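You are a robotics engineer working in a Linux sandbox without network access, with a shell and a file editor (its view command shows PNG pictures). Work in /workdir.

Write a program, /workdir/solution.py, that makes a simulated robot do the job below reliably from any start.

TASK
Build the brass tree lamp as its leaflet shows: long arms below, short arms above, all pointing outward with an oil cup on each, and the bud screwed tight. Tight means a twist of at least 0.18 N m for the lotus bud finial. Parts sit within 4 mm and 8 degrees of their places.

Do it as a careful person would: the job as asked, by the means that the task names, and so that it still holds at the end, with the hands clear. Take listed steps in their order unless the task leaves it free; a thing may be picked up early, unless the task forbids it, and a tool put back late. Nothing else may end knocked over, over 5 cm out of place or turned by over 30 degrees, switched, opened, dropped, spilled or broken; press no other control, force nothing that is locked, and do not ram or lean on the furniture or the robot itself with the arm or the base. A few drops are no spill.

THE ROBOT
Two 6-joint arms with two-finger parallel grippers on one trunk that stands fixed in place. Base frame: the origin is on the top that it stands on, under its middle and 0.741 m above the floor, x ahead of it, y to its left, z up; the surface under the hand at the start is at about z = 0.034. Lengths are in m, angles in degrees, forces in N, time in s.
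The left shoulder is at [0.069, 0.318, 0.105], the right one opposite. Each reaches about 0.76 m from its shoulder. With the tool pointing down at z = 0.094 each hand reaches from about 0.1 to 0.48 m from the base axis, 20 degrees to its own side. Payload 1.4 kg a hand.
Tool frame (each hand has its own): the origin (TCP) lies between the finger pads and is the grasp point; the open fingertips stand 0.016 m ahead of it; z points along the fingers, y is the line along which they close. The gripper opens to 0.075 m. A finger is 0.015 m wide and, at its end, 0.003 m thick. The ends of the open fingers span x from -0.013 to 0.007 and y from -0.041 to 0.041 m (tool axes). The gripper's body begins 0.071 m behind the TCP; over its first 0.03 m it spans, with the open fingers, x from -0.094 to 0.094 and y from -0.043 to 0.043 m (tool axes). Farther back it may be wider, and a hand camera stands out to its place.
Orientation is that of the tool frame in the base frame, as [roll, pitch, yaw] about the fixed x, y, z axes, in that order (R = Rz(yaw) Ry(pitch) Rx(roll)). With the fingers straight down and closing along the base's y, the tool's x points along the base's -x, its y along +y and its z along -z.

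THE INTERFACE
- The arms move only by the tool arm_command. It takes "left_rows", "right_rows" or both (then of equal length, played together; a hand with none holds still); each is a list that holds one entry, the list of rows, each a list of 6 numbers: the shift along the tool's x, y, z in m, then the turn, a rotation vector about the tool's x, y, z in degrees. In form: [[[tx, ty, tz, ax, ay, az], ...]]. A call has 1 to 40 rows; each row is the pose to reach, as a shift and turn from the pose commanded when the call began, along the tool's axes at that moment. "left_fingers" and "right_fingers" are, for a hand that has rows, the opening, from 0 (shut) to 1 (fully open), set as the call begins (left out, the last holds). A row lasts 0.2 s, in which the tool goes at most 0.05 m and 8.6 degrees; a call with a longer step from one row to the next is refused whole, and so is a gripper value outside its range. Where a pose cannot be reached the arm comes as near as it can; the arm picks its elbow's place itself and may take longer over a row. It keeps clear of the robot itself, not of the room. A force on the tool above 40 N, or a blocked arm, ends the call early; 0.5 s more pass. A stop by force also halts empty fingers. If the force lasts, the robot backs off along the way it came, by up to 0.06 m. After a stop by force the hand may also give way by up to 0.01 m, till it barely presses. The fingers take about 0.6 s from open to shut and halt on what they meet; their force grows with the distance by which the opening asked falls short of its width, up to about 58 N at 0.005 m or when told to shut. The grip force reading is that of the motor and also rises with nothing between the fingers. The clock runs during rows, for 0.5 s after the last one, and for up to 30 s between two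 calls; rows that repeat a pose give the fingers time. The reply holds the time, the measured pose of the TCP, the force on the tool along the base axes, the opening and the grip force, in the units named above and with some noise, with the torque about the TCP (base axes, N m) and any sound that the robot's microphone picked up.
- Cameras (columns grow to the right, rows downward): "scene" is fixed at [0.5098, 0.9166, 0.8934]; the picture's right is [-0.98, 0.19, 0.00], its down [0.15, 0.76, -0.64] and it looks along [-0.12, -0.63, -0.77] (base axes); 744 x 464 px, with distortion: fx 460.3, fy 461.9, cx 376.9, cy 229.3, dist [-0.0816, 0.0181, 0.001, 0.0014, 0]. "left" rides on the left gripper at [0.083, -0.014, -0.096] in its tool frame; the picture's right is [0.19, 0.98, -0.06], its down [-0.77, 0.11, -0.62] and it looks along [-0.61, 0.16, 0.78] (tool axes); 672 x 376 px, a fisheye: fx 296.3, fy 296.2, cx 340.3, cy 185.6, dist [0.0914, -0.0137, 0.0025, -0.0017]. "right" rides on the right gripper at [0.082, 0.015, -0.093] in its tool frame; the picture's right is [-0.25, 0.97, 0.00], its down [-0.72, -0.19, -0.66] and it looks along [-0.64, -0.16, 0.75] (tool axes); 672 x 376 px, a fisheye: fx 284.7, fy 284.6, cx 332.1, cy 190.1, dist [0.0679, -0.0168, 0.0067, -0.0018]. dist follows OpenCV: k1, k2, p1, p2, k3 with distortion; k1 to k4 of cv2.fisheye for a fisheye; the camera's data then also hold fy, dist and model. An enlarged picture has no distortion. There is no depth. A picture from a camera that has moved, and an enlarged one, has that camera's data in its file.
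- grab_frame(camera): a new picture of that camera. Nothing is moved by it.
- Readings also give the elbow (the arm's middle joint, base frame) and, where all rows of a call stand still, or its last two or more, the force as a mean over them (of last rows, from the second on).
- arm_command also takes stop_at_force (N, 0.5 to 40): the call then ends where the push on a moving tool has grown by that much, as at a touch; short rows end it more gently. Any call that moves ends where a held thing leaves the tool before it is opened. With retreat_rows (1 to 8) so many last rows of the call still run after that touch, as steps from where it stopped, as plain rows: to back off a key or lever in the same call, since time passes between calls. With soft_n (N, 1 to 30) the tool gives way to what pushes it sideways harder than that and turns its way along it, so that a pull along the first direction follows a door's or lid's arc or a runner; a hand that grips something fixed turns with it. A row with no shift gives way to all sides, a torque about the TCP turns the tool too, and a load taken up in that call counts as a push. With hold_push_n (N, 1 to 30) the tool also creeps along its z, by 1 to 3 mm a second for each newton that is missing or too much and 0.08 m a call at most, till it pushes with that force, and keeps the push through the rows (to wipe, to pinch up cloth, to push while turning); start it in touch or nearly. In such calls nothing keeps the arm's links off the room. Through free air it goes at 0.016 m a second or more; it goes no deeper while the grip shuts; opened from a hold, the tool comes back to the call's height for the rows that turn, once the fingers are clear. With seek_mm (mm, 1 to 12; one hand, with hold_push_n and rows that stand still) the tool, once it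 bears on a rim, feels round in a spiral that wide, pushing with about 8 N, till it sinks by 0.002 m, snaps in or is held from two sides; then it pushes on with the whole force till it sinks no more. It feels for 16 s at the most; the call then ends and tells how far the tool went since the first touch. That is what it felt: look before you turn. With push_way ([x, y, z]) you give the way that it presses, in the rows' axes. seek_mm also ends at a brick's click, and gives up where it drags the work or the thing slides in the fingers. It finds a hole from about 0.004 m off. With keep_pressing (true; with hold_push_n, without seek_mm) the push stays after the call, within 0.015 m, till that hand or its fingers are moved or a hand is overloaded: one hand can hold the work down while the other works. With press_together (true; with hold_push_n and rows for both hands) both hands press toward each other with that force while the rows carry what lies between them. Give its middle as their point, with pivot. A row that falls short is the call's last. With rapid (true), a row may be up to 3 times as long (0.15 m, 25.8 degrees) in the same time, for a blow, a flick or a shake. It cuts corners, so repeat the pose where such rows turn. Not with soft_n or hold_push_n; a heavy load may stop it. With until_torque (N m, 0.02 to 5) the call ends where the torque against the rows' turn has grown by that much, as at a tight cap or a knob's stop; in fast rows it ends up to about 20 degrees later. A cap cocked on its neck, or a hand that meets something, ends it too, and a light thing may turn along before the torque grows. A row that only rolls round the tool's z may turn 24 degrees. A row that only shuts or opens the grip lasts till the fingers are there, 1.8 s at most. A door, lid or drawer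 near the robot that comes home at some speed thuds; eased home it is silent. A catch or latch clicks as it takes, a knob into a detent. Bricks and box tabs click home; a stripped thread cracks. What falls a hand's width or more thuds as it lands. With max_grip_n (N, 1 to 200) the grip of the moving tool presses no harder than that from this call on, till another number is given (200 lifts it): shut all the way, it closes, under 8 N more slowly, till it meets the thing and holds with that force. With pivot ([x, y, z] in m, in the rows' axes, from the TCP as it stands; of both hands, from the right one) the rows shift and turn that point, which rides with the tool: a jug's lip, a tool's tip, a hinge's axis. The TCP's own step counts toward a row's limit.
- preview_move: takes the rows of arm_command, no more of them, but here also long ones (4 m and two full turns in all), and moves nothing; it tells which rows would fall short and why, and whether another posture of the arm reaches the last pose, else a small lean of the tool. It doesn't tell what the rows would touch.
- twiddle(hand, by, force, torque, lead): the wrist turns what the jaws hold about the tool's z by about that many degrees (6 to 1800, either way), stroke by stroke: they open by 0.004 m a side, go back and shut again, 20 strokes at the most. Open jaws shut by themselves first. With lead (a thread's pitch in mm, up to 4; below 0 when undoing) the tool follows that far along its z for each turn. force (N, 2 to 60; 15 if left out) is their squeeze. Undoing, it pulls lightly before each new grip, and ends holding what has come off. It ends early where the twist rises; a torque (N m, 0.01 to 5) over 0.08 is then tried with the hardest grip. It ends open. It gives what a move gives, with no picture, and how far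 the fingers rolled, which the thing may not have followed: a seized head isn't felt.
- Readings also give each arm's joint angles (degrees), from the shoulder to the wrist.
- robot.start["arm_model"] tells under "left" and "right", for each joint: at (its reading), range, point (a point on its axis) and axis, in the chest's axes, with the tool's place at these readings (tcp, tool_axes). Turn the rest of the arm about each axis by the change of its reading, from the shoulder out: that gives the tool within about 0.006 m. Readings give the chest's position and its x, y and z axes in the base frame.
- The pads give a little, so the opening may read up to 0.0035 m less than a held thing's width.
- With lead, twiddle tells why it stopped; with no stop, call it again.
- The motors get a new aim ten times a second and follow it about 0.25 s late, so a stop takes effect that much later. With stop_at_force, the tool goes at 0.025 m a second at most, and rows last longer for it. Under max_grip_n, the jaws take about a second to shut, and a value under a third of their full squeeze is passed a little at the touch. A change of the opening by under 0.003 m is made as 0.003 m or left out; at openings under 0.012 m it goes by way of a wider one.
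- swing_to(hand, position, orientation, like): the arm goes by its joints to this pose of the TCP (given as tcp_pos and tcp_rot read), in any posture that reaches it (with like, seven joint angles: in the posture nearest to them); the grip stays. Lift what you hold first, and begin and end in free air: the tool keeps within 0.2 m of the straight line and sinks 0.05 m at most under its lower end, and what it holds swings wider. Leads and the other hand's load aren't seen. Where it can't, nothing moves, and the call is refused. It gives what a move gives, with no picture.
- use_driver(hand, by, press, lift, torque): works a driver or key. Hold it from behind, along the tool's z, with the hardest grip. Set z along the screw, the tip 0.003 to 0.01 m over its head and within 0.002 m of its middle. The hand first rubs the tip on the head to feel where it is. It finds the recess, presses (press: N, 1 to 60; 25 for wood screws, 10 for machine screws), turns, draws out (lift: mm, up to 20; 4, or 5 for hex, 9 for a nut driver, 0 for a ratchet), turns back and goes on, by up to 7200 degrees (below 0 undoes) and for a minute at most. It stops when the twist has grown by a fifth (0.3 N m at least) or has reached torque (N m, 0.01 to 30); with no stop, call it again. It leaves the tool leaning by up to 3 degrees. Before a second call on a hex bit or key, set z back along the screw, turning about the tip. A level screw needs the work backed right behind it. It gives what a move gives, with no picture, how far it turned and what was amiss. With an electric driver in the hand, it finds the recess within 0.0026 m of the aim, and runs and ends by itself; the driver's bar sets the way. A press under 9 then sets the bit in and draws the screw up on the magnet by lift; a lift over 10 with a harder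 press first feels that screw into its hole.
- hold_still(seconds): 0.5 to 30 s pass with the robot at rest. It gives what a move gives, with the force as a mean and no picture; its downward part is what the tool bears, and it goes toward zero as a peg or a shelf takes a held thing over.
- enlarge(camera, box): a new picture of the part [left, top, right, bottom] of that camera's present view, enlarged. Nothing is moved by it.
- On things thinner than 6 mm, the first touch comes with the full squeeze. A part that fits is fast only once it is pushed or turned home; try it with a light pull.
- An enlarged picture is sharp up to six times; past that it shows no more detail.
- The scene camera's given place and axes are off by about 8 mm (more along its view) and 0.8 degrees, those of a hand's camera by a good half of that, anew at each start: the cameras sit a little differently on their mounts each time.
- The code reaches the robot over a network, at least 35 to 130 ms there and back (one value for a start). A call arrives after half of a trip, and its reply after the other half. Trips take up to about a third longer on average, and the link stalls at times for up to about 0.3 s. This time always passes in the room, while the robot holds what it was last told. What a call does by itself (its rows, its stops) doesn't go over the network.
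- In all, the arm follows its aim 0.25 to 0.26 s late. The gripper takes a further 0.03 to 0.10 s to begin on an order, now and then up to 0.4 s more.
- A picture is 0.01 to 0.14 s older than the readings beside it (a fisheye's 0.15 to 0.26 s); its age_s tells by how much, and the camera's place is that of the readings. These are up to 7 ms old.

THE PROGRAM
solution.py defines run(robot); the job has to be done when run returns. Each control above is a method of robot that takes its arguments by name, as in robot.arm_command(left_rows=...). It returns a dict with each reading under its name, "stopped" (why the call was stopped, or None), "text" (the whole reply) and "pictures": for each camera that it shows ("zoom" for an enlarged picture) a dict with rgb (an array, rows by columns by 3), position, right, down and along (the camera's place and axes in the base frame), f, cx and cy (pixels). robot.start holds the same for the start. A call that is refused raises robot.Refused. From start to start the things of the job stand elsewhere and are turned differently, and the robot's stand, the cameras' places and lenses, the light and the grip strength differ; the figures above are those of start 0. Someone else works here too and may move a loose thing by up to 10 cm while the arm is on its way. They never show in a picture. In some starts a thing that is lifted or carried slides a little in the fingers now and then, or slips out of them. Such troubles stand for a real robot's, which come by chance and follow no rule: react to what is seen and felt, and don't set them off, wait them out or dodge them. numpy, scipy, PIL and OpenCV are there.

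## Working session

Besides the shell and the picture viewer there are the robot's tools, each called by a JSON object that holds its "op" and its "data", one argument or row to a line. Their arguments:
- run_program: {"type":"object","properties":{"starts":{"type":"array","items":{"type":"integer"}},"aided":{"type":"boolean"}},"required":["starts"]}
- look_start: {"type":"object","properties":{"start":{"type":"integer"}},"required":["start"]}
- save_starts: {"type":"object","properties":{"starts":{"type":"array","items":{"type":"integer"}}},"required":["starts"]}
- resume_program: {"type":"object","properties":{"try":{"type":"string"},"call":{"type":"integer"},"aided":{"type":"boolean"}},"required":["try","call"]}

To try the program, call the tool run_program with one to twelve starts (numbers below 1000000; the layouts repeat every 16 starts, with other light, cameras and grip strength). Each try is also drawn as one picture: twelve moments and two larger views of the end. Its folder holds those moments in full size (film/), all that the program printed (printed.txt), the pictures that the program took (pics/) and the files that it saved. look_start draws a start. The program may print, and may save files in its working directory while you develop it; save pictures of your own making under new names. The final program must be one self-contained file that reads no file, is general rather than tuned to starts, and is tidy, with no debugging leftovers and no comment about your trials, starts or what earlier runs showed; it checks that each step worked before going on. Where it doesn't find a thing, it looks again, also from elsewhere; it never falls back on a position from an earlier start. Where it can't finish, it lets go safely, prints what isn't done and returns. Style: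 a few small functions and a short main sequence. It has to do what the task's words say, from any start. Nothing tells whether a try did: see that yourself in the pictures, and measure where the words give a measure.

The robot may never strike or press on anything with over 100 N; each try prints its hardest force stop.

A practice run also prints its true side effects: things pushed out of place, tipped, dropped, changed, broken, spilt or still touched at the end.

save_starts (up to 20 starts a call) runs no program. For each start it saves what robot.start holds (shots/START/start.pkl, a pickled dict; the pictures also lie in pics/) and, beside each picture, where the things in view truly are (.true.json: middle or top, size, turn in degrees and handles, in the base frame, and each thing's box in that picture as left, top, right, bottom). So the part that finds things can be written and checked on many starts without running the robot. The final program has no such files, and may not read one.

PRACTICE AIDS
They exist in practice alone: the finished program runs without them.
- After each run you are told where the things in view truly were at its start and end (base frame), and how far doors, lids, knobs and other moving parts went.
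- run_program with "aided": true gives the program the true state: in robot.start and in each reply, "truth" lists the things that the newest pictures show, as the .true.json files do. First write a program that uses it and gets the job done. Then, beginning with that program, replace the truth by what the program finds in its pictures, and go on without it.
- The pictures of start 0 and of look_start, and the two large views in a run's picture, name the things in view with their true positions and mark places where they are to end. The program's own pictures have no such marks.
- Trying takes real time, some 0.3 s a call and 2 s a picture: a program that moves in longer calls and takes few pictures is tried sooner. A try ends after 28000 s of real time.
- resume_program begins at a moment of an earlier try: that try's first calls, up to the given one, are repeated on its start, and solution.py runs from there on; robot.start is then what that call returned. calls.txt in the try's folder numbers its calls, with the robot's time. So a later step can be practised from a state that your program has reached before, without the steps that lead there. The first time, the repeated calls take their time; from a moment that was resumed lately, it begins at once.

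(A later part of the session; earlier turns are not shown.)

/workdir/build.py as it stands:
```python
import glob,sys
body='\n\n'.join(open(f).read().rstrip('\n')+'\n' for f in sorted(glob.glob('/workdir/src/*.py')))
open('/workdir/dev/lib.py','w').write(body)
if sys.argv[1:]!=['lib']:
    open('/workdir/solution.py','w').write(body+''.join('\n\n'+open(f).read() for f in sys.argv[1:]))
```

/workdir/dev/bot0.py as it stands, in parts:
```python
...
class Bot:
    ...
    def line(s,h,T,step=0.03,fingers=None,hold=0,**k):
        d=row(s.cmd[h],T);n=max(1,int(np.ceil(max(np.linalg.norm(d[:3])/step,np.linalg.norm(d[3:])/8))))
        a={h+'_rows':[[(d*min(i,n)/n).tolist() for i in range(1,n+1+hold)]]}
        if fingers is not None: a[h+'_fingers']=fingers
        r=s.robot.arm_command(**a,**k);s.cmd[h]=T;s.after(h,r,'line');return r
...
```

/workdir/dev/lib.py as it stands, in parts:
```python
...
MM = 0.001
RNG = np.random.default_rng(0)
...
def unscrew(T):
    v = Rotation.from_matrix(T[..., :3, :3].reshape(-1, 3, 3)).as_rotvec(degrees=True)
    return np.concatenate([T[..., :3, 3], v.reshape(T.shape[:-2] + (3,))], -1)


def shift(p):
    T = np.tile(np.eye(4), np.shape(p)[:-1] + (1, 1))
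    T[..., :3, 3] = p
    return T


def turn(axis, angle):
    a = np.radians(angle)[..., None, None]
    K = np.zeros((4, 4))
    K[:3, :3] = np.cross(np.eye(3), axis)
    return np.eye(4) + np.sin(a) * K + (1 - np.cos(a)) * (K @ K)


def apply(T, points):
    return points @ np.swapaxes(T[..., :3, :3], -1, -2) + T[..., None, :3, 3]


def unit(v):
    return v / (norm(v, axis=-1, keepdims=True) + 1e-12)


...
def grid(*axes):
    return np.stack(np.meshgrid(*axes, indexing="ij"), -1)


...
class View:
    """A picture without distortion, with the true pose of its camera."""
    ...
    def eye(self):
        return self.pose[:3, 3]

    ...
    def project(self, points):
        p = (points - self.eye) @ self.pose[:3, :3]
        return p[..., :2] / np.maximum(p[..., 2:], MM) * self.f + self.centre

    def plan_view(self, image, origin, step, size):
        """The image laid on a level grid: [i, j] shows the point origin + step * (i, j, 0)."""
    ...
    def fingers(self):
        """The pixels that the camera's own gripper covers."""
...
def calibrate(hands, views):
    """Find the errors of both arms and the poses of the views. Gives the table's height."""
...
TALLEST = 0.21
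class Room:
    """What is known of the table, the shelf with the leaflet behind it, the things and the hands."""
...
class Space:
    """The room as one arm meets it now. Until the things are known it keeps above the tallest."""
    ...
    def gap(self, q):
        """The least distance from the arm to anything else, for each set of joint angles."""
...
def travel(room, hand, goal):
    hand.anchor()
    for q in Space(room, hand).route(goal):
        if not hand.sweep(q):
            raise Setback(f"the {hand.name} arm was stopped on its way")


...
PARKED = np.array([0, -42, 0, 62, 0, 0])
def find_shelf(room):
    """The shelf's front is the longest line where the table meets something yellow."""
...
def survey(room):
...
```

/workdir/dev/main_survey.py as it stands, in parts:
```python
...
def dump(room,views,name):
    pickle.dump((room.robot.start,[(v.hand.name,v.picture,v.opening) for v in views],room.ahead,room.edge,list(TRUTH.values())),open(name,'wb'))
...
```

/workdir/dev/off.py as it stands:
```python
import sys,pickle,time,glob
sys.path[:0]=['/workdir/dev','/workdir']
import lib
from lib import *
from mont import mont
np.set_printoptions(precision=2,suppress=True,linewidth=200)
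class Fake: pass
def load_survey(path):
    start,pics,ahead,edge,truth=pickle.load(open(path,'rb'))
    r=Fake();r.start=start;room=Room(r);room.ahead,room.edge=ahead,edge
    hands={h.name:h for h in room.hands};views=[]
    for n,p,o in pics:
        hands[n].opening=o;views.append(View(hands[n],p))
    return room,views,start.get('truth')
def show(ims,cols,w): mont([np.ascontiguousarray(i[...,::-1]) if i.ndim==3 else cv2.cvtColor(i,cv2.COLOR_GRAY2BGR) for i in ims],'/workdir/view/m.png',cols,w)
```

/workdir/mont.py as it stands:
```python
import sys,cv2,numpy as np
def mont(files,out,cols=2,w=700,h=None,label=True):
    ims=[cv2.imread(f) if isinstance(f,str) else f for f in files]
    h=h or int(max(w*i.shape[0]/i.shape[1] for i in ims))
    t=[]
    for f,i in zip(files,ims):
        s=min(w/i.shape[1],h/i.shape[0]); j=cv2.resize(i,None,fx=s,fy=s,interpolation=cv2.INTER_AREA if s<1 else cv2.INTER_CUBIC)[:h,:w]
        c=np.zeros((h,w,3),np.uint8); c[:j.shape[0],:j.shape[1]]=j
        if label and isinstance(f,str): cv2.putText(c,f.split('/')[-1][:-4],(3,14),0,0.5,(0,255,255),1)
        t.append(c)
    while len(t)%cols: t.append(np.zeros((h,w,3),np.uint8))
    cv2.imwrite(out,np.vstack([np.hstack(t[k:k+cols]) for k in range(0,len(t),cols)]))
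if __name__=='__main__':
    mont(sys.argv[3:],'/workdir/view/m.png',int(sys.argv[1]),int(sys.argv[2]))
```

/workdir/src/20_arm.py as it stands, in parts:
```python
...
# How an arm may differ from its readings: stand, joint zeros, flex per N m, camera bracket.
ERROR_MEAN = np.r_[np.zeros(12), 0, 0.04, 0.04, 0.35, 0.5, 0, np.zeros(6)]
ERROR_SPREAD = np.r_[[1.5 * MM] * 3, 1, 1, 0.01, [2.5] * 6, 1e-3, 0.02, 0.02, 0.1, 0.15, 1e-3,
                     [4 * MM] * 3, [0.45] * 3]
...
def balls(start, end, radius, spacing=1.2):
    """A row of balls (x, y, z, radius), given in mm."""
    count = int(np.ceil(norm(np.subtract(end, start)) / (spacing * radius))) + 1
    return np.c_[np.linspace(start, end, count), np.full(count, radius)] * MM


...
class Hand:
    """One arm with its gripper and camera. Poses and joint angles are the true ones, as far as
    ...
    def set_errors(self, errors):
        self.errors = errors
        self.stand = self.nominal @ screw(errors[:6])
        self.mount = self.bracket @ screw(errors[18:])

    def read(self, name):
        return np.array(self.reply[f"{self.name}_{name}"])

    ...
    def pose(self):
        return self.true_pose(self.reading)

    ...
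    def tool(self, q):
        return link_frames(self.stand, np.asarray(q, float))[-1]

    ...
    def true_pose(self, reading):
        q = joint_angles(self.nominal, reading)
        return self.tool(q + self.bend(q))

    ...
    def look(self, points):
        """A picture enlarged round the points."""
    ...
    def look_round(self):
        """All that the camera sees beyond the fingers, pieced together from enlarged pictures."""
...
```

View /workdir/view/m.png

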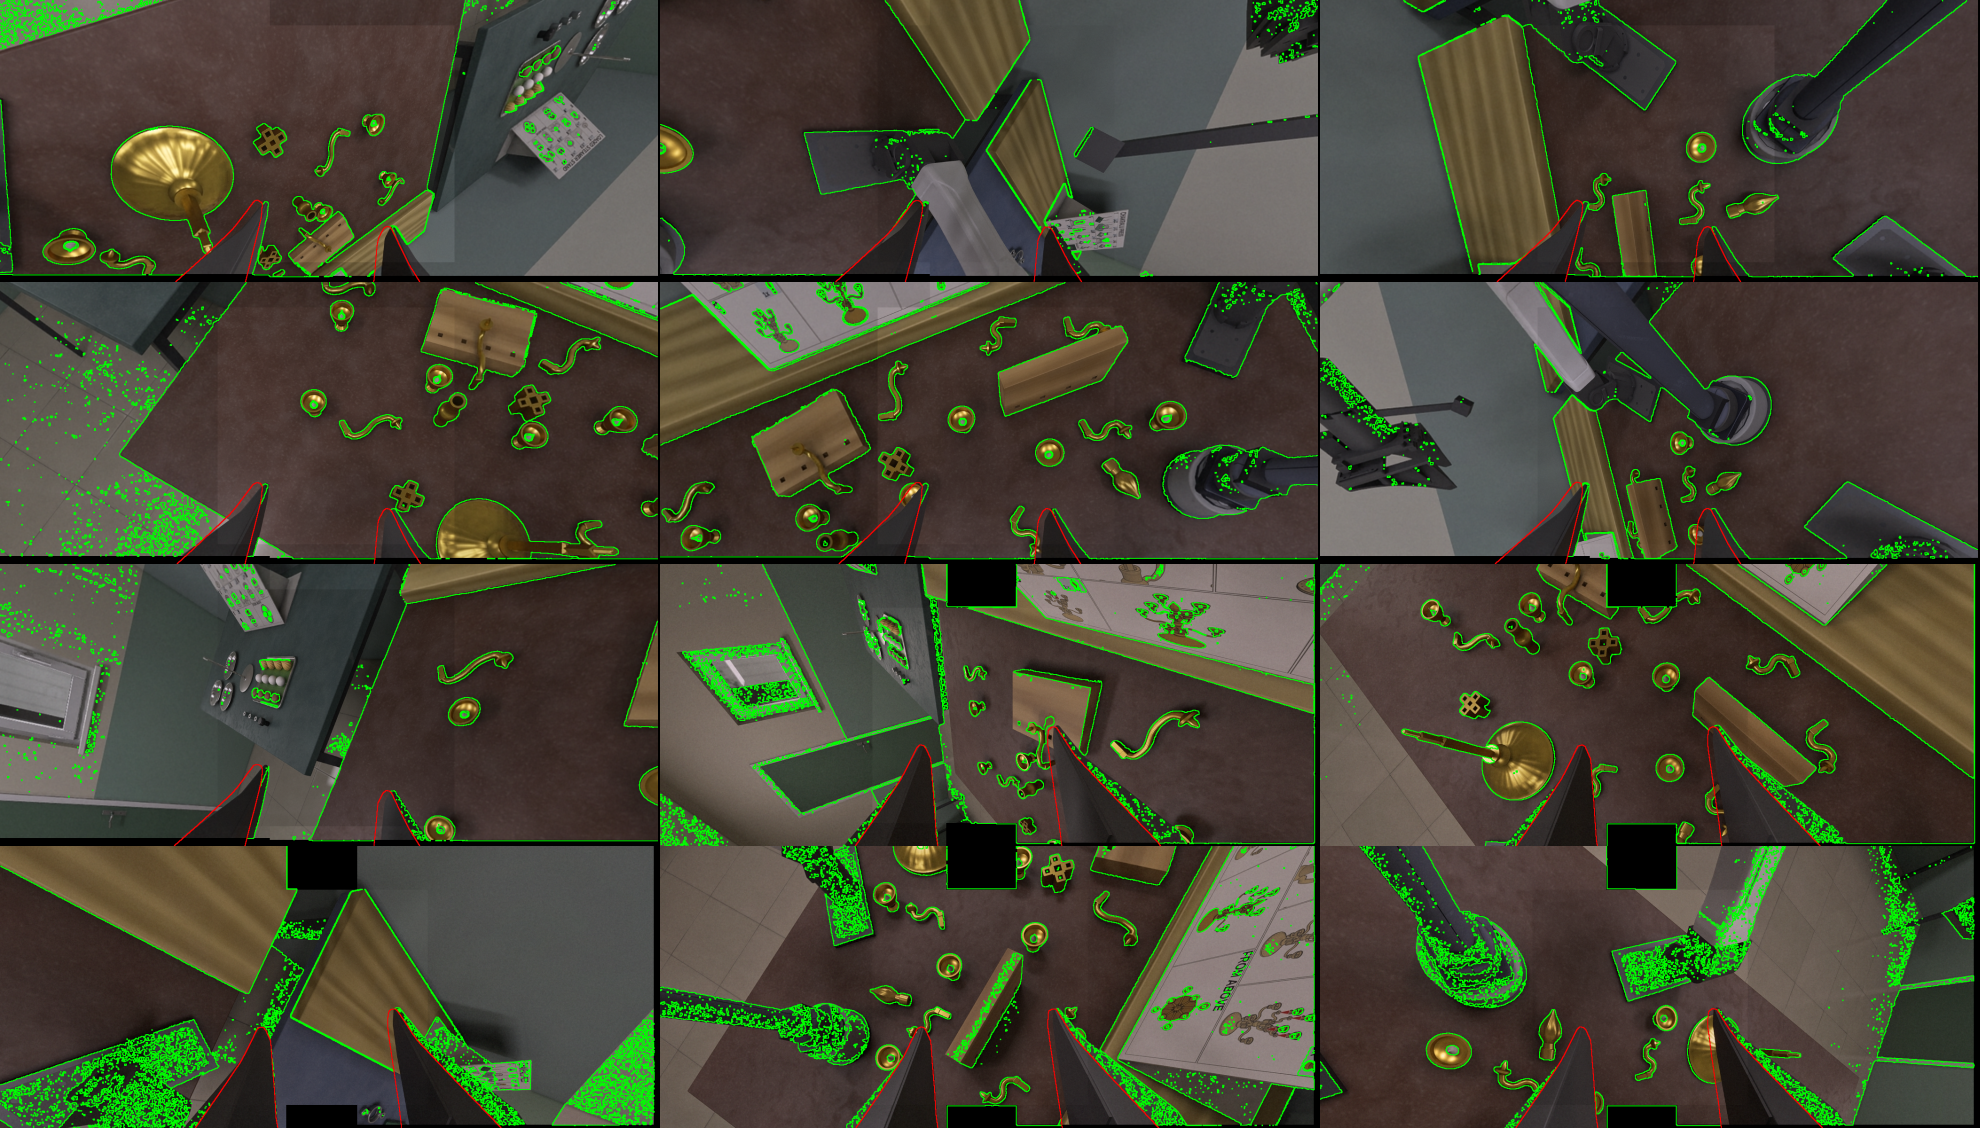

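```bash
cd /workdir && cat > dev/main_close.py <<'E'
import time,pickle
_init=View.__init__
def init(self,hand,picture): _init(self,hand,picture);self.picture=picture
View.__init__=init
TRUTH={}
_lr=Hand.look_round
def lr(self):
    if len(TRUTH)<23 and not hasattr(self,'done'):
        for t in self.robot.grab_frame(camera=self.name).get('truth',[]): TRUTH[t['name'],tuple(np.round(t['centre'],2))]=t
    return _lr(self)
Hand.look_round=lr
def run(robot):
    global POLE,TALLEST
    np.set_printoptions(precision=2,suppress=True,linewidth=200)
    t0=time.time();room=Room(robot);find_shelf(room)
    views=survey(room);room.height=calibrate(room.hands,views)
    truth=list(TRUTH.values());print(sorted(t['name'] for t in truth))
    foot=[t for t in truth if t['name']=='lamp foot'][0];c=np.array(foot['centre'])/MM
    POLE=np.vstack([POLE,balls((c[0],c[1],0),(c[0],c[1],190),10)]);TALLEST=0.045
    zooms=[];jobs=[]
    for h in room.hands: h.done=1
    for name in sorted({t['name'] for t in truth}):
        t=min([t for t in truth if t['name']==name],key=lambda t:min(abs(norm(np.array(t['centre'])-h.stand[:3,3])-0.4) for h in room.hands))
        jobs.append(t)
    for hand in room.hands:
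        q=RNG.uniform([-100,-50,-65,-60,-80,-112],[100,100,80,84,80,112],(400000,6));C=np.vstack([hand.tool(k)@hand.mount for k in np.split(q,8)])
        k=(C[:,2,3]>0.06)&(C[:,2,3]<0.35);q,C=q[k],C[k];sp=Space(room,hand);goals=[]
        for t in jobs:
            c=np.array(t['centre']);big=max(t['size'])>0.13
            x,y,z=apply(inv(C),c[None])[:,0].T
            k=np.flatnonzero((abs(x)<0.6*z)&(y>-0.45*z)&(y<-0.1*z)&(z>0.1+0.1*big)&(z<0.22+0.08*big))[:3000]
            k=k[sp.gap(q[k])>0.012] if len(k) else k
            if len(k)<3: continue
            d=unit(C[k,:3,3]-c);pick=[d[:,2].argmin()]
            for _ in range(4 if t is foot else 2): pick.append(cdist(d,d[pick]).min(1).argmax())
            goals+=[(q[k[i]],t) for i in pick]
        while goals:
            g,t=goals.pop(np.argmin([np.abs(g-hand.q).sum() for g,_ in goals]))
            try: travel(room,hand,g)
            except (Setback,robot.Refused) as e: print(e,hand.reply['text'][:200]);continue
            views.append(hand.look_round());c=np.array(t['centre'])
            spots=[(c+[0,0,dz],r) for dz,r in ((-0.07,0.07),(-0.02,0.03),(0.03,0.03),(0.075,0.02))] if t is foot else [(c,max(t['size'])*0.45)]
            for c,r in spots: zooms.append((len(views)-1,t,hand.look(c+r*np.vstack([np.eye(3),-np.eye(3)])).picture))
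        travel(room,hand,PARKED)
    pickle.dump((room.robot.start,[(v.hand.name,v.picture,v.opening) for v in views],room.ahead,room.edge,truth),open('survey.pkl','wb'))
    pickle.dump(zooms,open('zooms.pkl','wb'))
    print('time',time.time()-t0,time.process_time(),len(TRUTH),len(zooms))
E
python3 build.py dev/main_close.py
```

```text
(no output)
```

{"op": "run_program", "data": {
  "starts": [12],
  "aided": true
}}

```text
start 12: the program ran to its end; ended at 289 s after 394 calls; force stops 0; side effects: none; picture: runs/012_start12/film.png
truly, at the start (base frame, m): lamp foot middle [0.364, -0.12, 0.081], turned -91.0 degrees; large cross middle [0.202, -0.001, 0.002], turned 71.0 degrees; long lamp arm middle [0.332, 0.089, -0.001], turned 124.0 degrees; oil cup middle [0.255, -0.293, 0.007], turned 46.0 degrees; long lamp arm middle [0.271, 0.218, -0.001], turned 16.0 degrees; oil cup middle [0.25, 0.068, 0.007], turned 64.0 degrees; long lamp arm middle [0.349, 0.017, -0.001], turned 17.0 degrees; oil cup middle [0.025, 0.152, 0.007], turned -152.0 degrees; long lamp arm middle [0.519, -0.079, -0.001], turned 115.0 degrees; oil cup middle [0.129, 0.064, 0.007], turned -118.0 degrees; small cross middle [0.153, -0.153, 0.002], turned -99.0 degrees; short lamp arm middle [0.227, -0.107, 0.0], turned 155.0 degrees; oil cup middle [0.329, -0.304, 0.007], turned 108.0 degrees; short lamp arm middle [0.303, -0.387, 0.0], turned 112.0 degrees; oil cup middle [0.488, -0.198, 0.007], turned 150.0 degrees; short lamp arm middle [0.178, -0.424, 0.0], turned 47.0 degrees
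truly, at the end (base frame, m): lamp foot middle [0.364, -0.12, 0.081], turned -91.0 degrees; large cross middle [0.202, -0.001, 0.002], turned 71.0 degrees; long lamp arm middle [0.332, 0.089, -0.001], turned 124.0 degrees; oil cup middle [0.255, -0.293, 0.007], turned 46.0 degrees; long lamp arm middle [0.271, 0.218, -0.001], turned 16.0 degrees; oil cup middle [0.25, 0.068, 0.007], turned 64.0 degrees; long lamp arm middle [0.349, 0.017, -0.001], turned 17.0 degrees; oil cup middle [0.025, 0.152, 0.007], turned -152.0 degrees; long lamp arm middle [0.519, -0.079, -0.001], turned 115.0 degrees; oil cup middle [0.129, 0.064, 0.007], turned -118.0 degrees; small cross middle [0.153, -0.153, 0.002], turned -99.0 degrees; short lamp arm middle [0.227, -0.107, 0.0], turned 155.0 degrees; oil cup middle [0.329, -0.304, 0.007], turned 108.0 degrees; short lamp arm middle [0.303, -0.387, 0.0], turned 112.0 degrees; oil cup middle [0.488, -0.198, 0.007], turned 150.0 degrees; short lamp arm middle [0.178, -0.424, 0.0], turned 47.0 degrees
['lamp foot', 'large cross', 'long lamp arm', 'long lamp arm', 'long lamp arm', 'long lamp arm', 'oil cup', 'oil cup', 'oil cup', 'oil cup', 'oil cup', 'oil cup', 'short lamp arm', 'short lamp arm', 'short lamp arm', 'small cross']
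the left arm was stopped on its way time_s: 168.7
left_tcp_pos: [0.2111, 0.1442, 0.1132]
left_tcp_rot: [139.9, 49.4, 108.1]
left_ft_force: [-0.3, 0.1, -0.2]
left_torque: [-0.02, 0.03, -0.01]
left_opening: 0.075
left_grip_force: 0.0
left
time 357.74836134910583 24.657040026 16 69
```

```bash
cd /workdir && grep -v -E 'enlarge|grab_frame' runs/012_start12/calls.txt | awk 'length>30' | cut -c1-250 | head -5; cd dev && python3 - <<'E'
from off import *
room,views,truth=load_survey('../runs/012_start12/survey.pkl')
zooms=pickle.load(open('../runs/012_start12/zooms.pkl','rb'))
sc=np.r_[[1e3]*3,[1]*15,[1e3]*3,1,1,1]
t=time.time();h=calibrate(room.hands,views[:26]);print(time.time()-t,h*1000,truth[0])
for hand in room.hands: print(hand.errors*sc)
pred=[v.hand.true_pose(v.reading)@v.hand.mount for v in views]
for v,p in zip(views[26:],pred[26:]): v.pose=p
t=time.time();h=calibrate(room.hands,views);print(time.time()-t,h*1000)
for hand in room.hands: print(hand.errors*sc)
post=[v.hand.true_pose(v.reading)@v.hand.mount for v in views]
for name,P in (('pred',pred),('post',post)):
    d=np.array([np.r_[(v.pose[:3,3]-p[:3,3])*1e3,unscrew(inv(p)@v.pose)[3:]] for v,p in zip(views,P)])
    print(name,'survey rms',np.sqrt((d[:26]**2).mean(0)),'close rms',np.sqrt((d[26:]**2).mean(0)),'mean',d[26:].mean(0))
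pickle.dump((h,[v.pose for v in views],[hd.errors for hd in room.hands]),open('../runs/012_start12/poses.pkl','wb'))
ims=[]
for k,(i,t,p) in enumerate(zooms):
    im=cv2.resize(p['rgb'],(200,200),interpolation=cv2.INTER_AREA);cv2.putText(im,str(k),(3,16),0,0.6,(255,255,0),1);ims.append(im)
show(ims,12,165)
E
```

```text
8.500604152679443 -4.5055026156370985 {'name': 'lamp foot', 'centre': [0.364, -0.12, 0.081], 'size': [0.145, 0.145, 0.178], 'yaw': -91.0, 'tilt': 0, 'foot_top_z': [-0.008, 0.17]}
[-0.02 -0.26  1.54  0.04 -0.98 -0.   -1.49  0.4  -0.67 -0.28 -0.01 -0.51 -0.    0.05  0.06  0.21  0.62  0.   -1.31 -3.57  3.28 -0.14 -0.14 -0.09]
[ 0.21  0.24 -1.42 -0.13 -1.24 -0.   -1.12  0.42 -0.53  3.25 -0.93 -1.68  0.    0.06  0.06  0.36  0.39  0.   -1.26  0.9  -0.64 -0.24 -0.04 -0.05]
14.383471012115479 -5.022265566264745
[ 0.01 -0.66  1.26  0.07 -0.99 -0.   -1.49  0.36 -0.5  -0.48 -0.05 -0.53 -0.    0.05  0.06  0.31  0.65  0.   -1.44 -3.33  3.36 -0.13 -0.15 -0.09]
[ 0.29  0.58 -1.29 -0.1  -1.22 -0.   -1.15  0.28 -0.09  2.91 -0.94 -1.71  0.    0.06  0.06  0.36  0.53  0.   -1.42  0.85 -1.38 -0.18 -0.05 -0.06]
pred survey rms [0.36 0.57 0.97 0.07 0.09 0.1 ] close rms [0.78 0.61 1.07 0.09 0.05 0.09] mean [-0.39 -0.3  -0.91  0.06 -0.03 -0.02]
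post survey rms [0.45 0.43 0.4  0.08 0.09 0.11] close rms [0.39 0.25 0.22 0.04 0.04 0.08] mean [ 0.02  0.01  0.    0.   -0.01 -0.  ]
```

View /workdir/view/m.png

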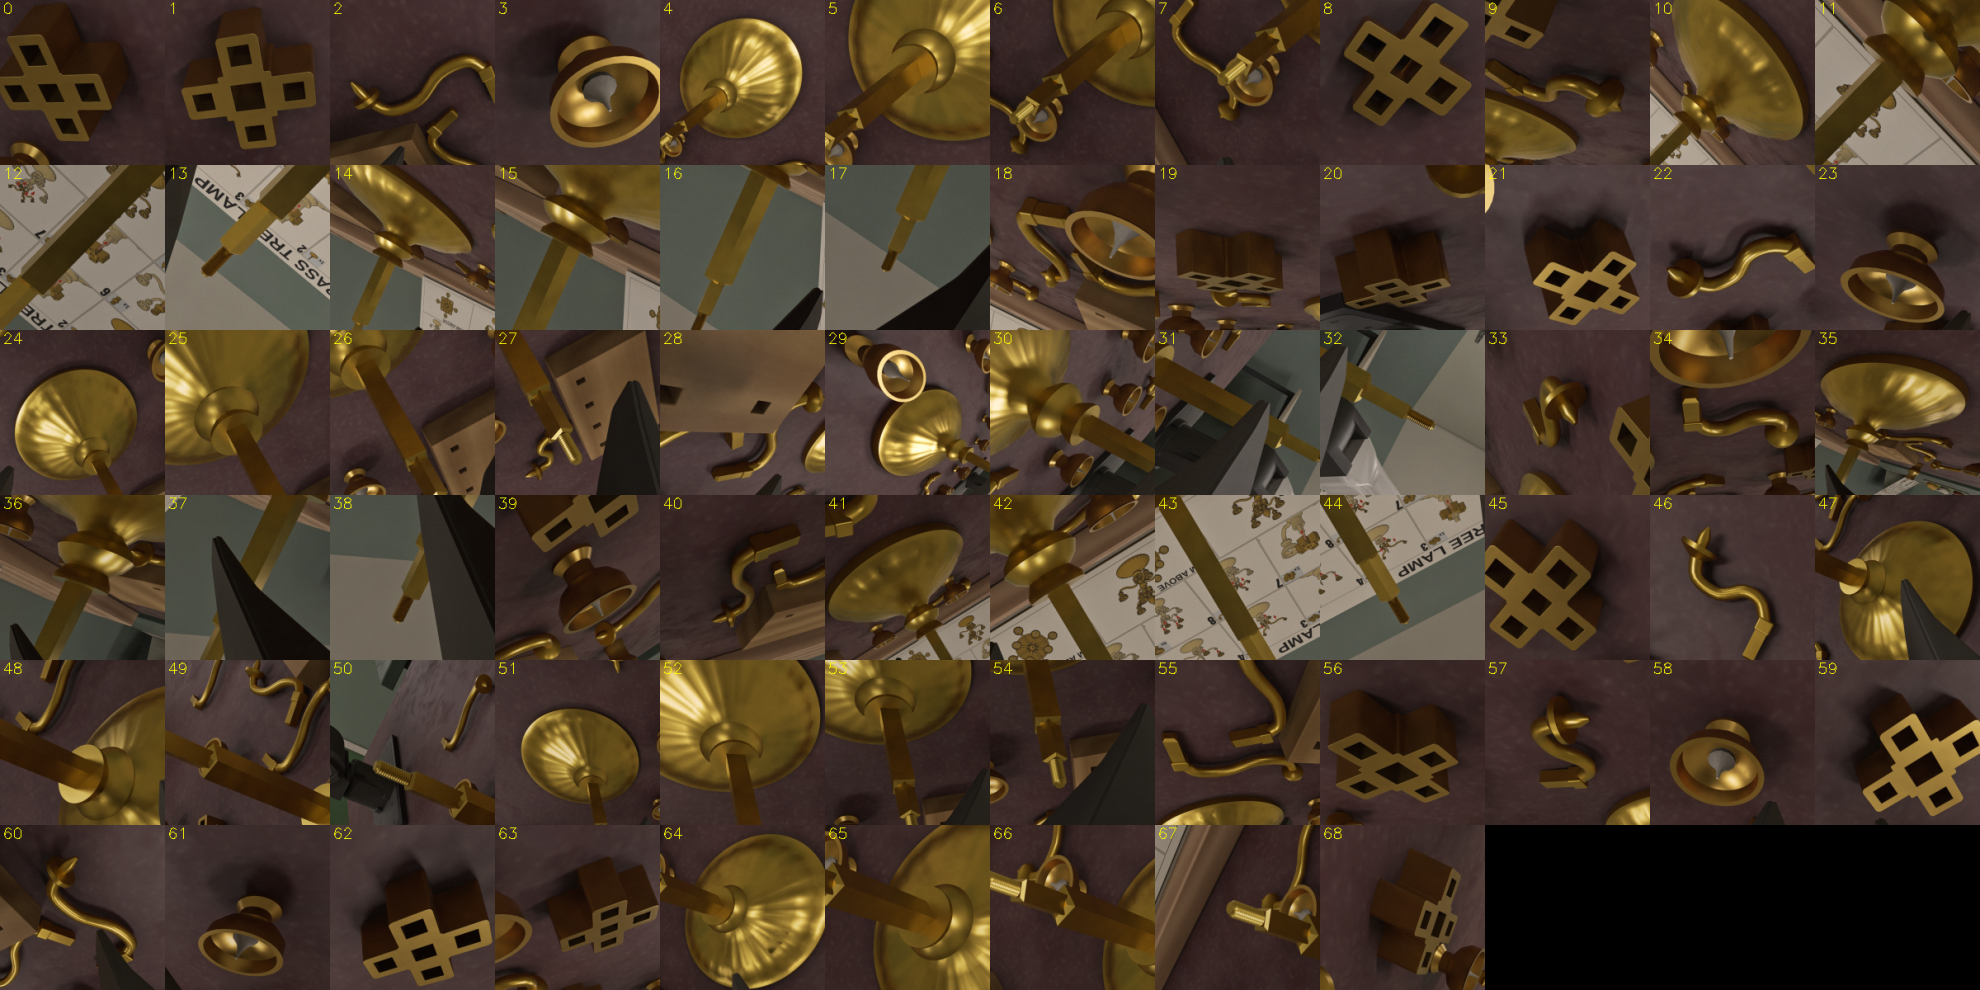

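```bash
cd /workdir && cat >> dev/off.py <<'E'
def load_close(d='/workdir/runs/012_start12/'):
    room,views,truth=load_survey(d+'survey.pkl');h,poses,errs=pickle.load(open(d+'poses.pkl','rb'));room.height=h
    for hd,e in zip(room.hands,errs): hd.set_errors(e)
    for v,p in zip(views,poses): v.pose=p
    zs=[]
    for i,t,p in pickle.load(open(d+'zooms.pkl','rb')):
        v=View(views[i].hand,p);v.pose=views[i].pose;v.truth=t;v.station=i;zs.append(v)
    return room,views,zs,truth
def upright(v,size=660,gain=1.0):
    u=v.project(v.eye+v.pose[:3,:3]@np.r_[(np.array(v.rgb.shape[1::-1])/2-v.centre)/v.f,1]*0.2+np.array([[0,0,0],[0,0,.001]]));d=u[1]-u[0]
    M=cv2.getRotationMatrix2D((336,336),np.degrees(np.arctan2(d[0],-d[1])),size/672)
    return (255*(cv2.warpAffine(v.rgb,M,(672,672),flags=cv2.INTER_CUBIC)/255.)**gain).astype(np.uint8)
E
cd dev && python3 - <<'E'
from off import *
room,views,zs,truth=load_close()
show([upright(zs[k],gain=0.7) for k in (8,59,46,34,57,39,32,50)],4,490)
E
```

```text
(no output)
```

View /workdir/view/m.png

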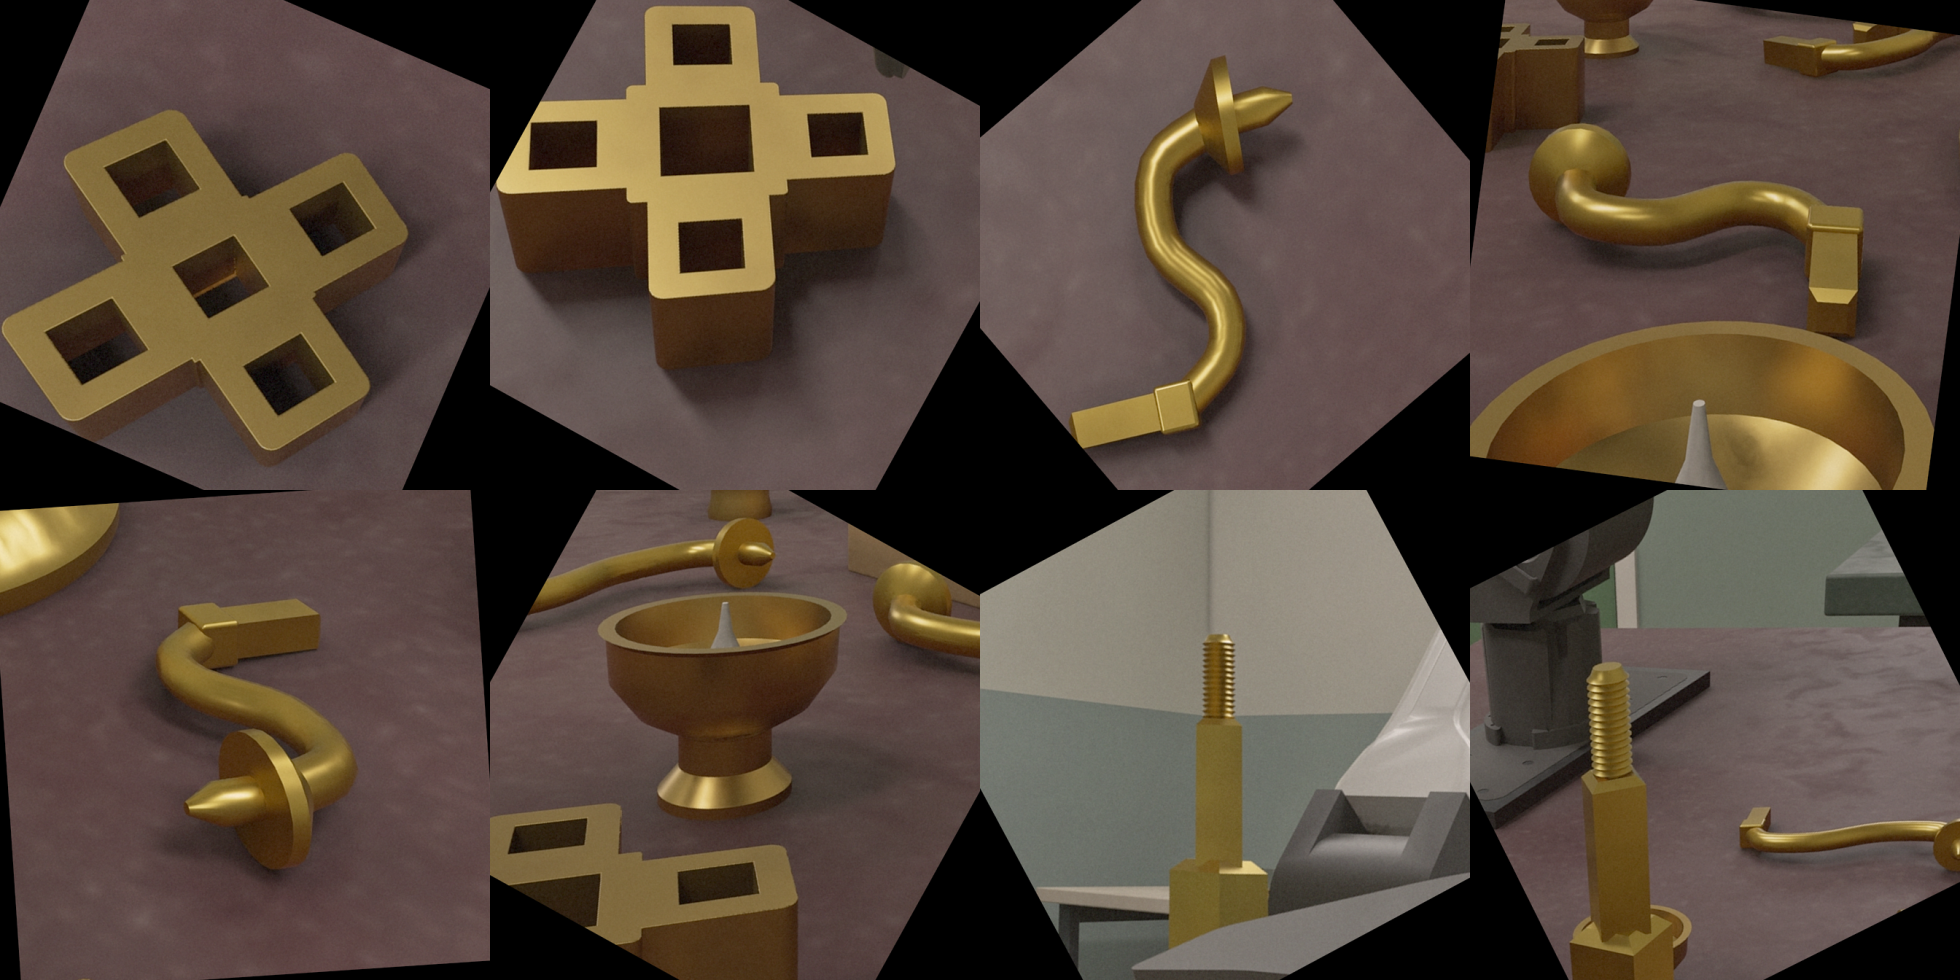

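```bash
cd /workdir && cat >> dev/off.py <<'E'
def ortho(v,T,xr,yr,px=8,s=0.967,gain=0.7,gridstep=5):
    xs=np.arange(xr[0],xr[1],1/px);ys=np.arange(yr[1],yr[0],-1/px)
    P=np.stack([*np.meshgrid(xs,ys),np.zeros((len(ys),len(xs)))],-1)*MM*s
    im=cv2.remap(v.rgb,v.project(P@T[:3,:3].T+T[:3,3]).astype(np.float32),None,cv2.INTER_LINEAR)
    im=(255*(im/255.)**gain).astype(np.uint8);o=im.copy()
    for x in range(-200,200,gridstep):
        c=int(round((x-xr[0])*px));cv2.line(o,(c,0),(c,9999),(0,255,255) if x%10==0 else (255,255,255),1)
        c2=int(round((yr[1]-x)*px));cv2.line(o,(0,c2),(9999,c2),(0,255,255) if x%10==0 else (255,255,255),1)
    im=cv2.addWeighted(im,.75,o,.25,0)
    for x in range(-200,200,10):
        cv2.putText(im,str(x),(int((x-xr[0])*px)+2,12),0,.42,(0,255,255),1);cv2.putText(im,str(x),(1,int((yr[1]-x)*px)-2),0,.42,(0,255,255),1)
    return im
def facing(v,p):
    d=unit((v.eye-p)*[1,1,0]);T=shift(p);T[:3,:3]=np.c_[np.cross(Z,d),Z,d];return T
E
cd dev && python3 - <<'E'
from off import *
room,views,zs,truth=load_close()
for k,v in enumerate(zs):
    d=v.eye-v.truth['centre'];print(k,v.truth['name'][:7],int(norm(d)*1e3),int(np.degrees(np.arcsin(unit(d)[2]))),end=' | ')
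h=room.height
def top(k,z,xr,yr,px):
    t=zs[k].truth;return ortho(zs[k],shift([*t['centre'][:2],h+z])@turn(Z,t['yaw']),xr,yr,px)
show([top(8,.0213,(-32,32),(-32,32),10),top(1,.0213,(-32,32),(-32,32),10),top(46,.007,(-42,42),(-42,42),8),top(2,.007,(-60,60),(-60,60),6),
 ortho(zs[39],facing(zs[39],np.r_[zs[39].truth['centre'][:2],h]),(-25,25),(-8,42),13),ortho(zs[32],facing(zs[32],np.r_[truth[0]['centre'][:2],h]),(-30,30),(130,190),11)],3,650)
E
```

```text
0 small c 214 44 | 1 large c 220 56 | 2 long la 185 60 | 3 oil cup 204 48 | 4 lamp fo 293 57 | 5 lamp fo 293 57 | 6 lamp fo 293 57 | 7 lamp fo 293 57 | 8 small c 198 74 | 9 short l 243 20 | 10 lamp fo 212 0 | 11 lamp fo 212 0 | 12 lamp fo 212 0 | 13 lamp fo 212 0 | 14 lamp fo 298 -1 | 15 lamp fo 298 -1 | 16 lamp fo 298 -1 | 17 lamp fo 298 -1 | 18 long la 228 18 | 19 large c 248 16 | 20 small c 226 18 | 21 large c 206 44 | 22 short l 223 36 | 23 oil cup 209 34 | 24 lamp fo 279 43 | 25 lamp fo 279 43 | 26 lamp fo 279 43 | 27 lamp fo 279 43 | 28 long la 212 30 | 29 lamp fo 260 13 | 30 lamp fo 260 13 | 31 lamp fo 260 13 | 32 lamp fo 260 13 | 33 short l 226 21 | 34 short l 221 21 | 35 lamp fo 226 0 | 36 lamp fo 226 0 | 37 lamp fo 226 0 | 38 lamp fo 226 0 | 39 oil cup 239 17 | 40 long la 229 20 | 41 lamp fo 235 0 | 42 lamp fo 235 0 | 43 lamp fo 235 0 | 44 lamp fo 235 0 | 45 small c 179 56 | 46 short l 244 78 | 47 lamp fo 230 37 | 48 lamp fo 230 37 | 49 lamp fo 230 37 | 50 lamp fo 230 37 | 51 lamp fo 275 53 | 52 lamp fo 275 53 | 53 lamp fo 275 53 | 54 lamp fo 275 53 | 55 long la 210 37 | 56 large c 182 38 | 57 short l 222 34 | 58 oil cup 227 52 | 59 large c 211 57 | 60 long la 207 49 | 61 oil cup 228 34 | 62 small c 175 43 | 63 small c 232 24 | 64 lamp fo 233 52 | 65 lamp fo 233 52 | 66 lamp fo 233 52 | 67 lamp fo 233 52 |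 68 large c 227 21 | 
```

View /workdir/view/m.png

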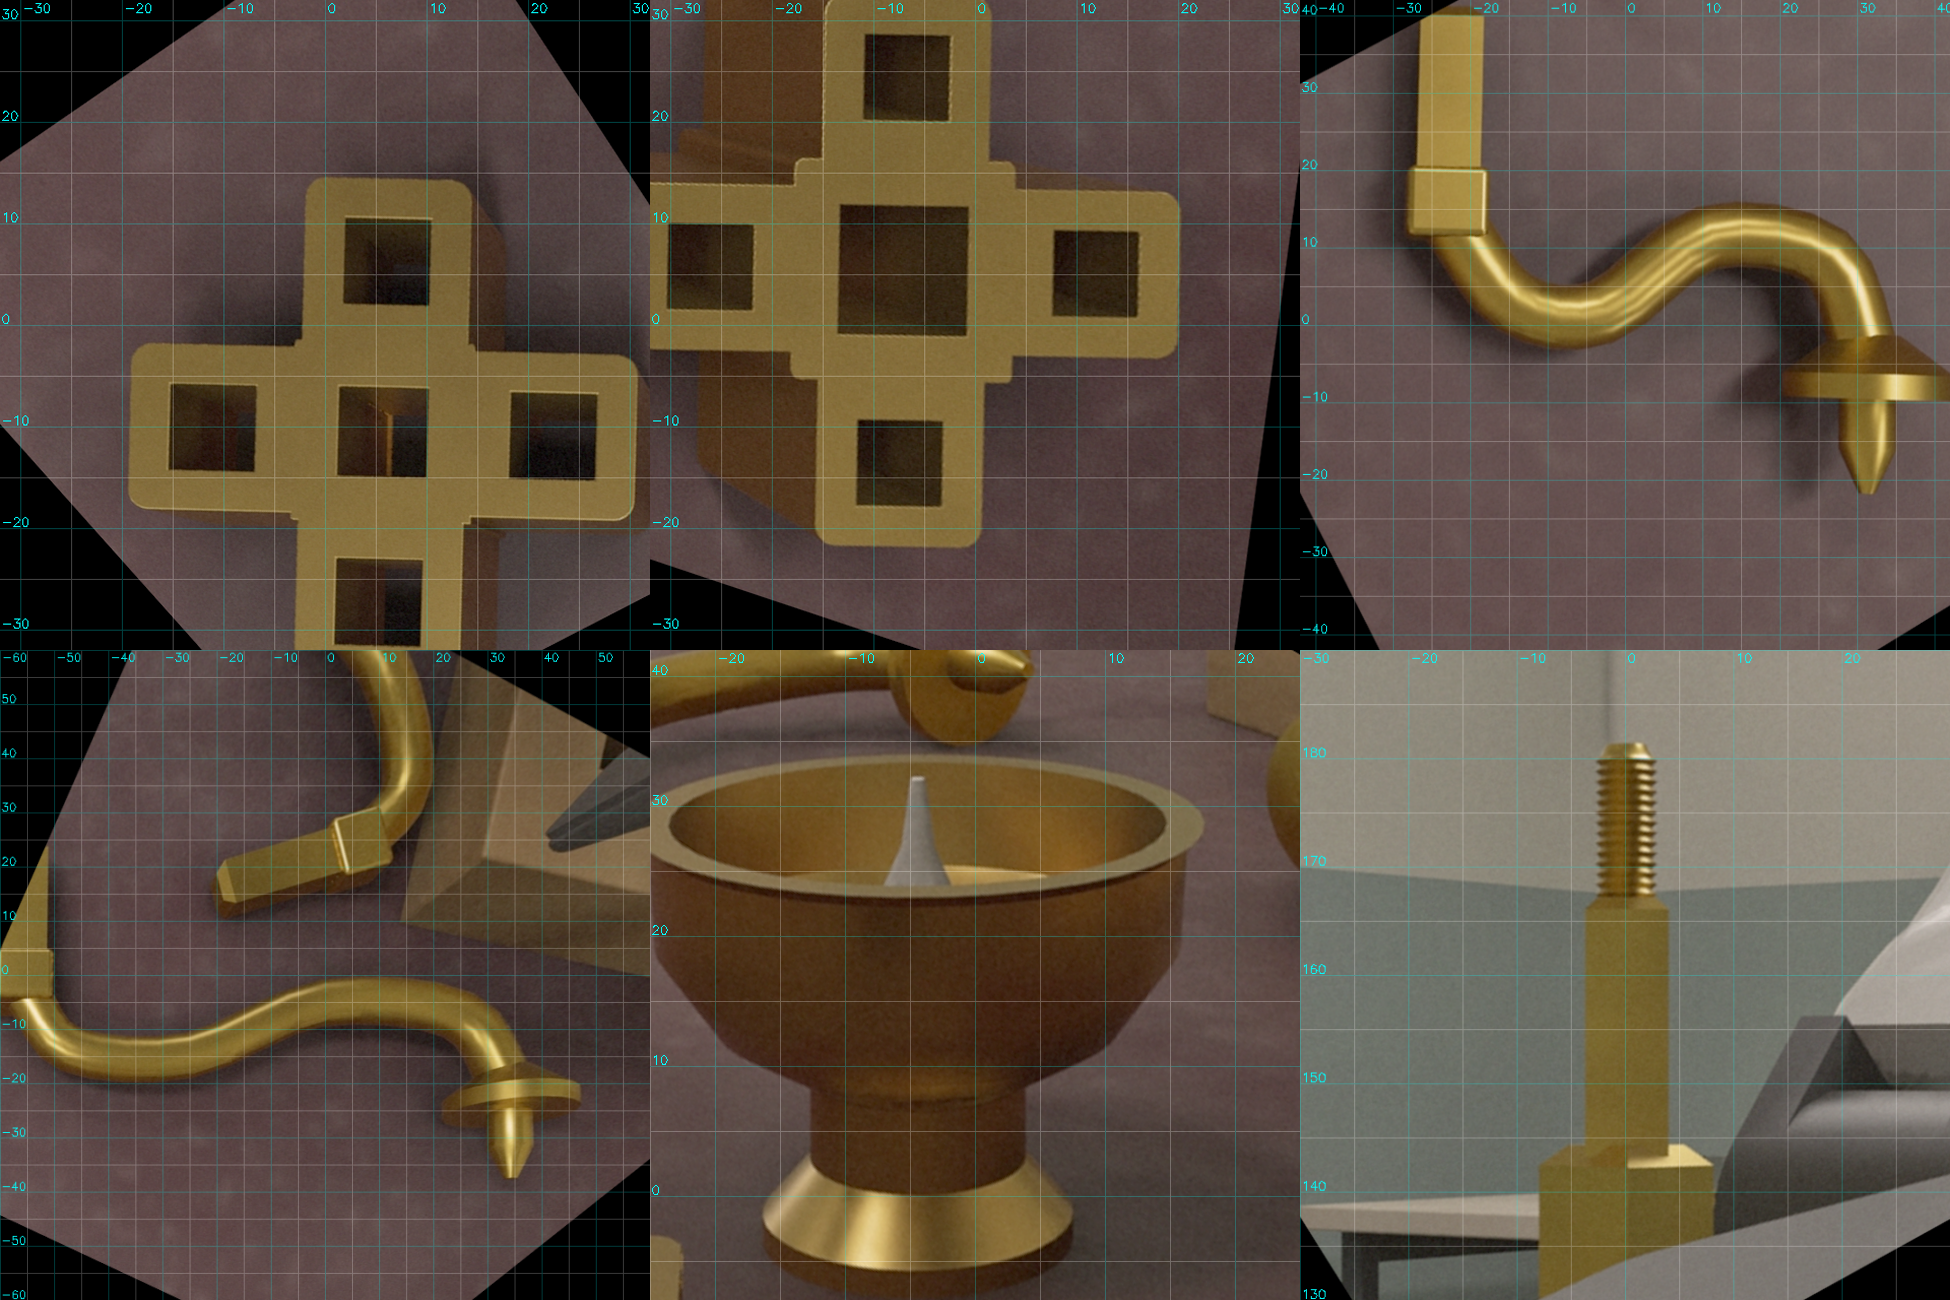

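```bash
cd /workdir && python3 - <<'E'
p='src/20_arm.py';s=open(p).read()
s=s.replace("ERROR_MEAN = np.r_[np.zeros(12), 0, 0.04, 0.04, 0.35, 0.5, 0,","ERROR_MEAN = np.r_[np.zeros(12), 0, 0.05, 0.055, 0.33, 0.57, 0,").replace("[[1.5 * MM] * 3, 1, 1, 0.01, [2.5] * 6, 1e-3, 0.02, 0.02, 0.1, 0.15,","[[6 * MM] * 3, 1, 1, 0.01, 1, 1, 1, 2, 2, 2, 1e-3, 0.02, 0.02, 0.05, 0.1,")
open(p,'w').write(s)
E
python3 build.py lib; cd dev && python3 - <<'E'
from off import *
room,views,truth=load_survey('../runs/012_start12/survey.pkl')
sc=np.r_[[1e3]*3,[1]*15,[1e3]*3,1,1,1]
h=calibrate(room.hands,views);print(h*1000)
for hand in room.hands: print(hand.errors*sc)
pickle.dump((h,[v.pose for v in views],[hd.errors for hd in room.hands]),open('../runs/012_start12/poses.pkl','wb'))
acc=0;W=0;G=grid(np.arange(750)*MM-.1,np.arange(1000)*MM-.55,[h])[:,:,0]
for v in views[:26]:
    im=v.plan_view(np.dstack([v.rgb,(~v.fingers&(v.rgb.max(2)>0))]).astype(np.float32),[-.1,-.55,h+.01],MM,(750,1000))
    w=(im[...,3]>.99)*(unit(v.eye-G)[...,2])**30;acc=acc+im[...,:3]*w[...,None];W=W+w
im=(acc/(W[...,None]+1e-12)).astype(np.uint8)
for t in truth: cv2.circle(im,(int(t['centre'][1]*1e3+550),int(t['centre'][0]*1e3+100)),2,(0,255,0),-1)
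show([im],1,1000)
E
```

```text
-5.145644493933519
[-2.01 -1.14  1.39  0.08 -0.99 -0.   -0.68  0.34 -0.5  -0.55 -0.04 -0.51 -0.    0.05  0.07  0.32  0.65  0.   -1.4  -3.31  3.37 -0.13 -0.14 -0.1 ]
[ 6.81  0.28 -1.58 -0.07 -1.22 -0.   -0.34  0.26 -0.22  2.97 -0.94 -1.69  0.    0.06  0.08  0.33  0.55  0.   -1.43  0.86 -1.34 -0.18 -0.04 -0.09]
```

View /workdir/view/m.png

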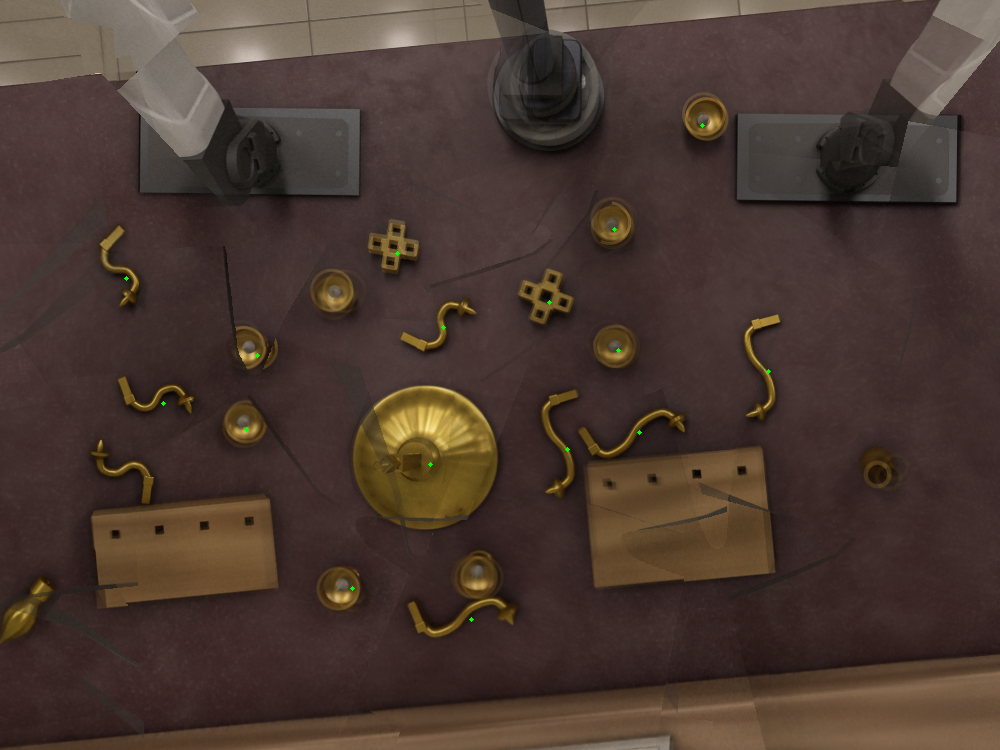

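```bash
cd /workdir/dev && python3 - <<'E'
from off import *
room,views,zs,truth=load_close();h=room.height
def best(p,key):
    o=[]
    for v in views:
        u=v.project(np.array([p]))[0];H,W=v.rgb.shape[:2]
        if 40<u[0]<W-40 and 40<u[1]<H-60 and not v.fingers[int(u[1]),int(u[0])] and v.rgb[int(u[1]),int(u[0])].max()>0: o.append((key(v.eye-p),id(v),v))
    return [k[2] for k in sorted(o)]
F=np.array([.357,-.124,h]);S=np.array([.367,.329,h]);B=np.array([.511,-.524,h+.011])
s=best(S+[0,0,.02],lambda d:d[2]+norm(d)*.5);b=best(B,lambda d:norm(d)**2/d[2])
show([ortho(zs[10],facing(zs[10],F),(-80,80),(-20,90),5,gridstep=10),ortho(zs[42],facing(zs[42],F),(-40,40),(15,90),9),ortho(zs[16],facing(zs[16],F),(-45,45),(75,165),8),
ortho(s[0],facing(s[0],S),(-35,35),(-10,60),9),ortho(s[1],facing(s[1],S),(-35,35),(-10,60),9),ortho(b[0],shift(B)@turn(Z,-130),(-45,45),(-45,45),7)],3,640)
E
```

```text
(no output)
```

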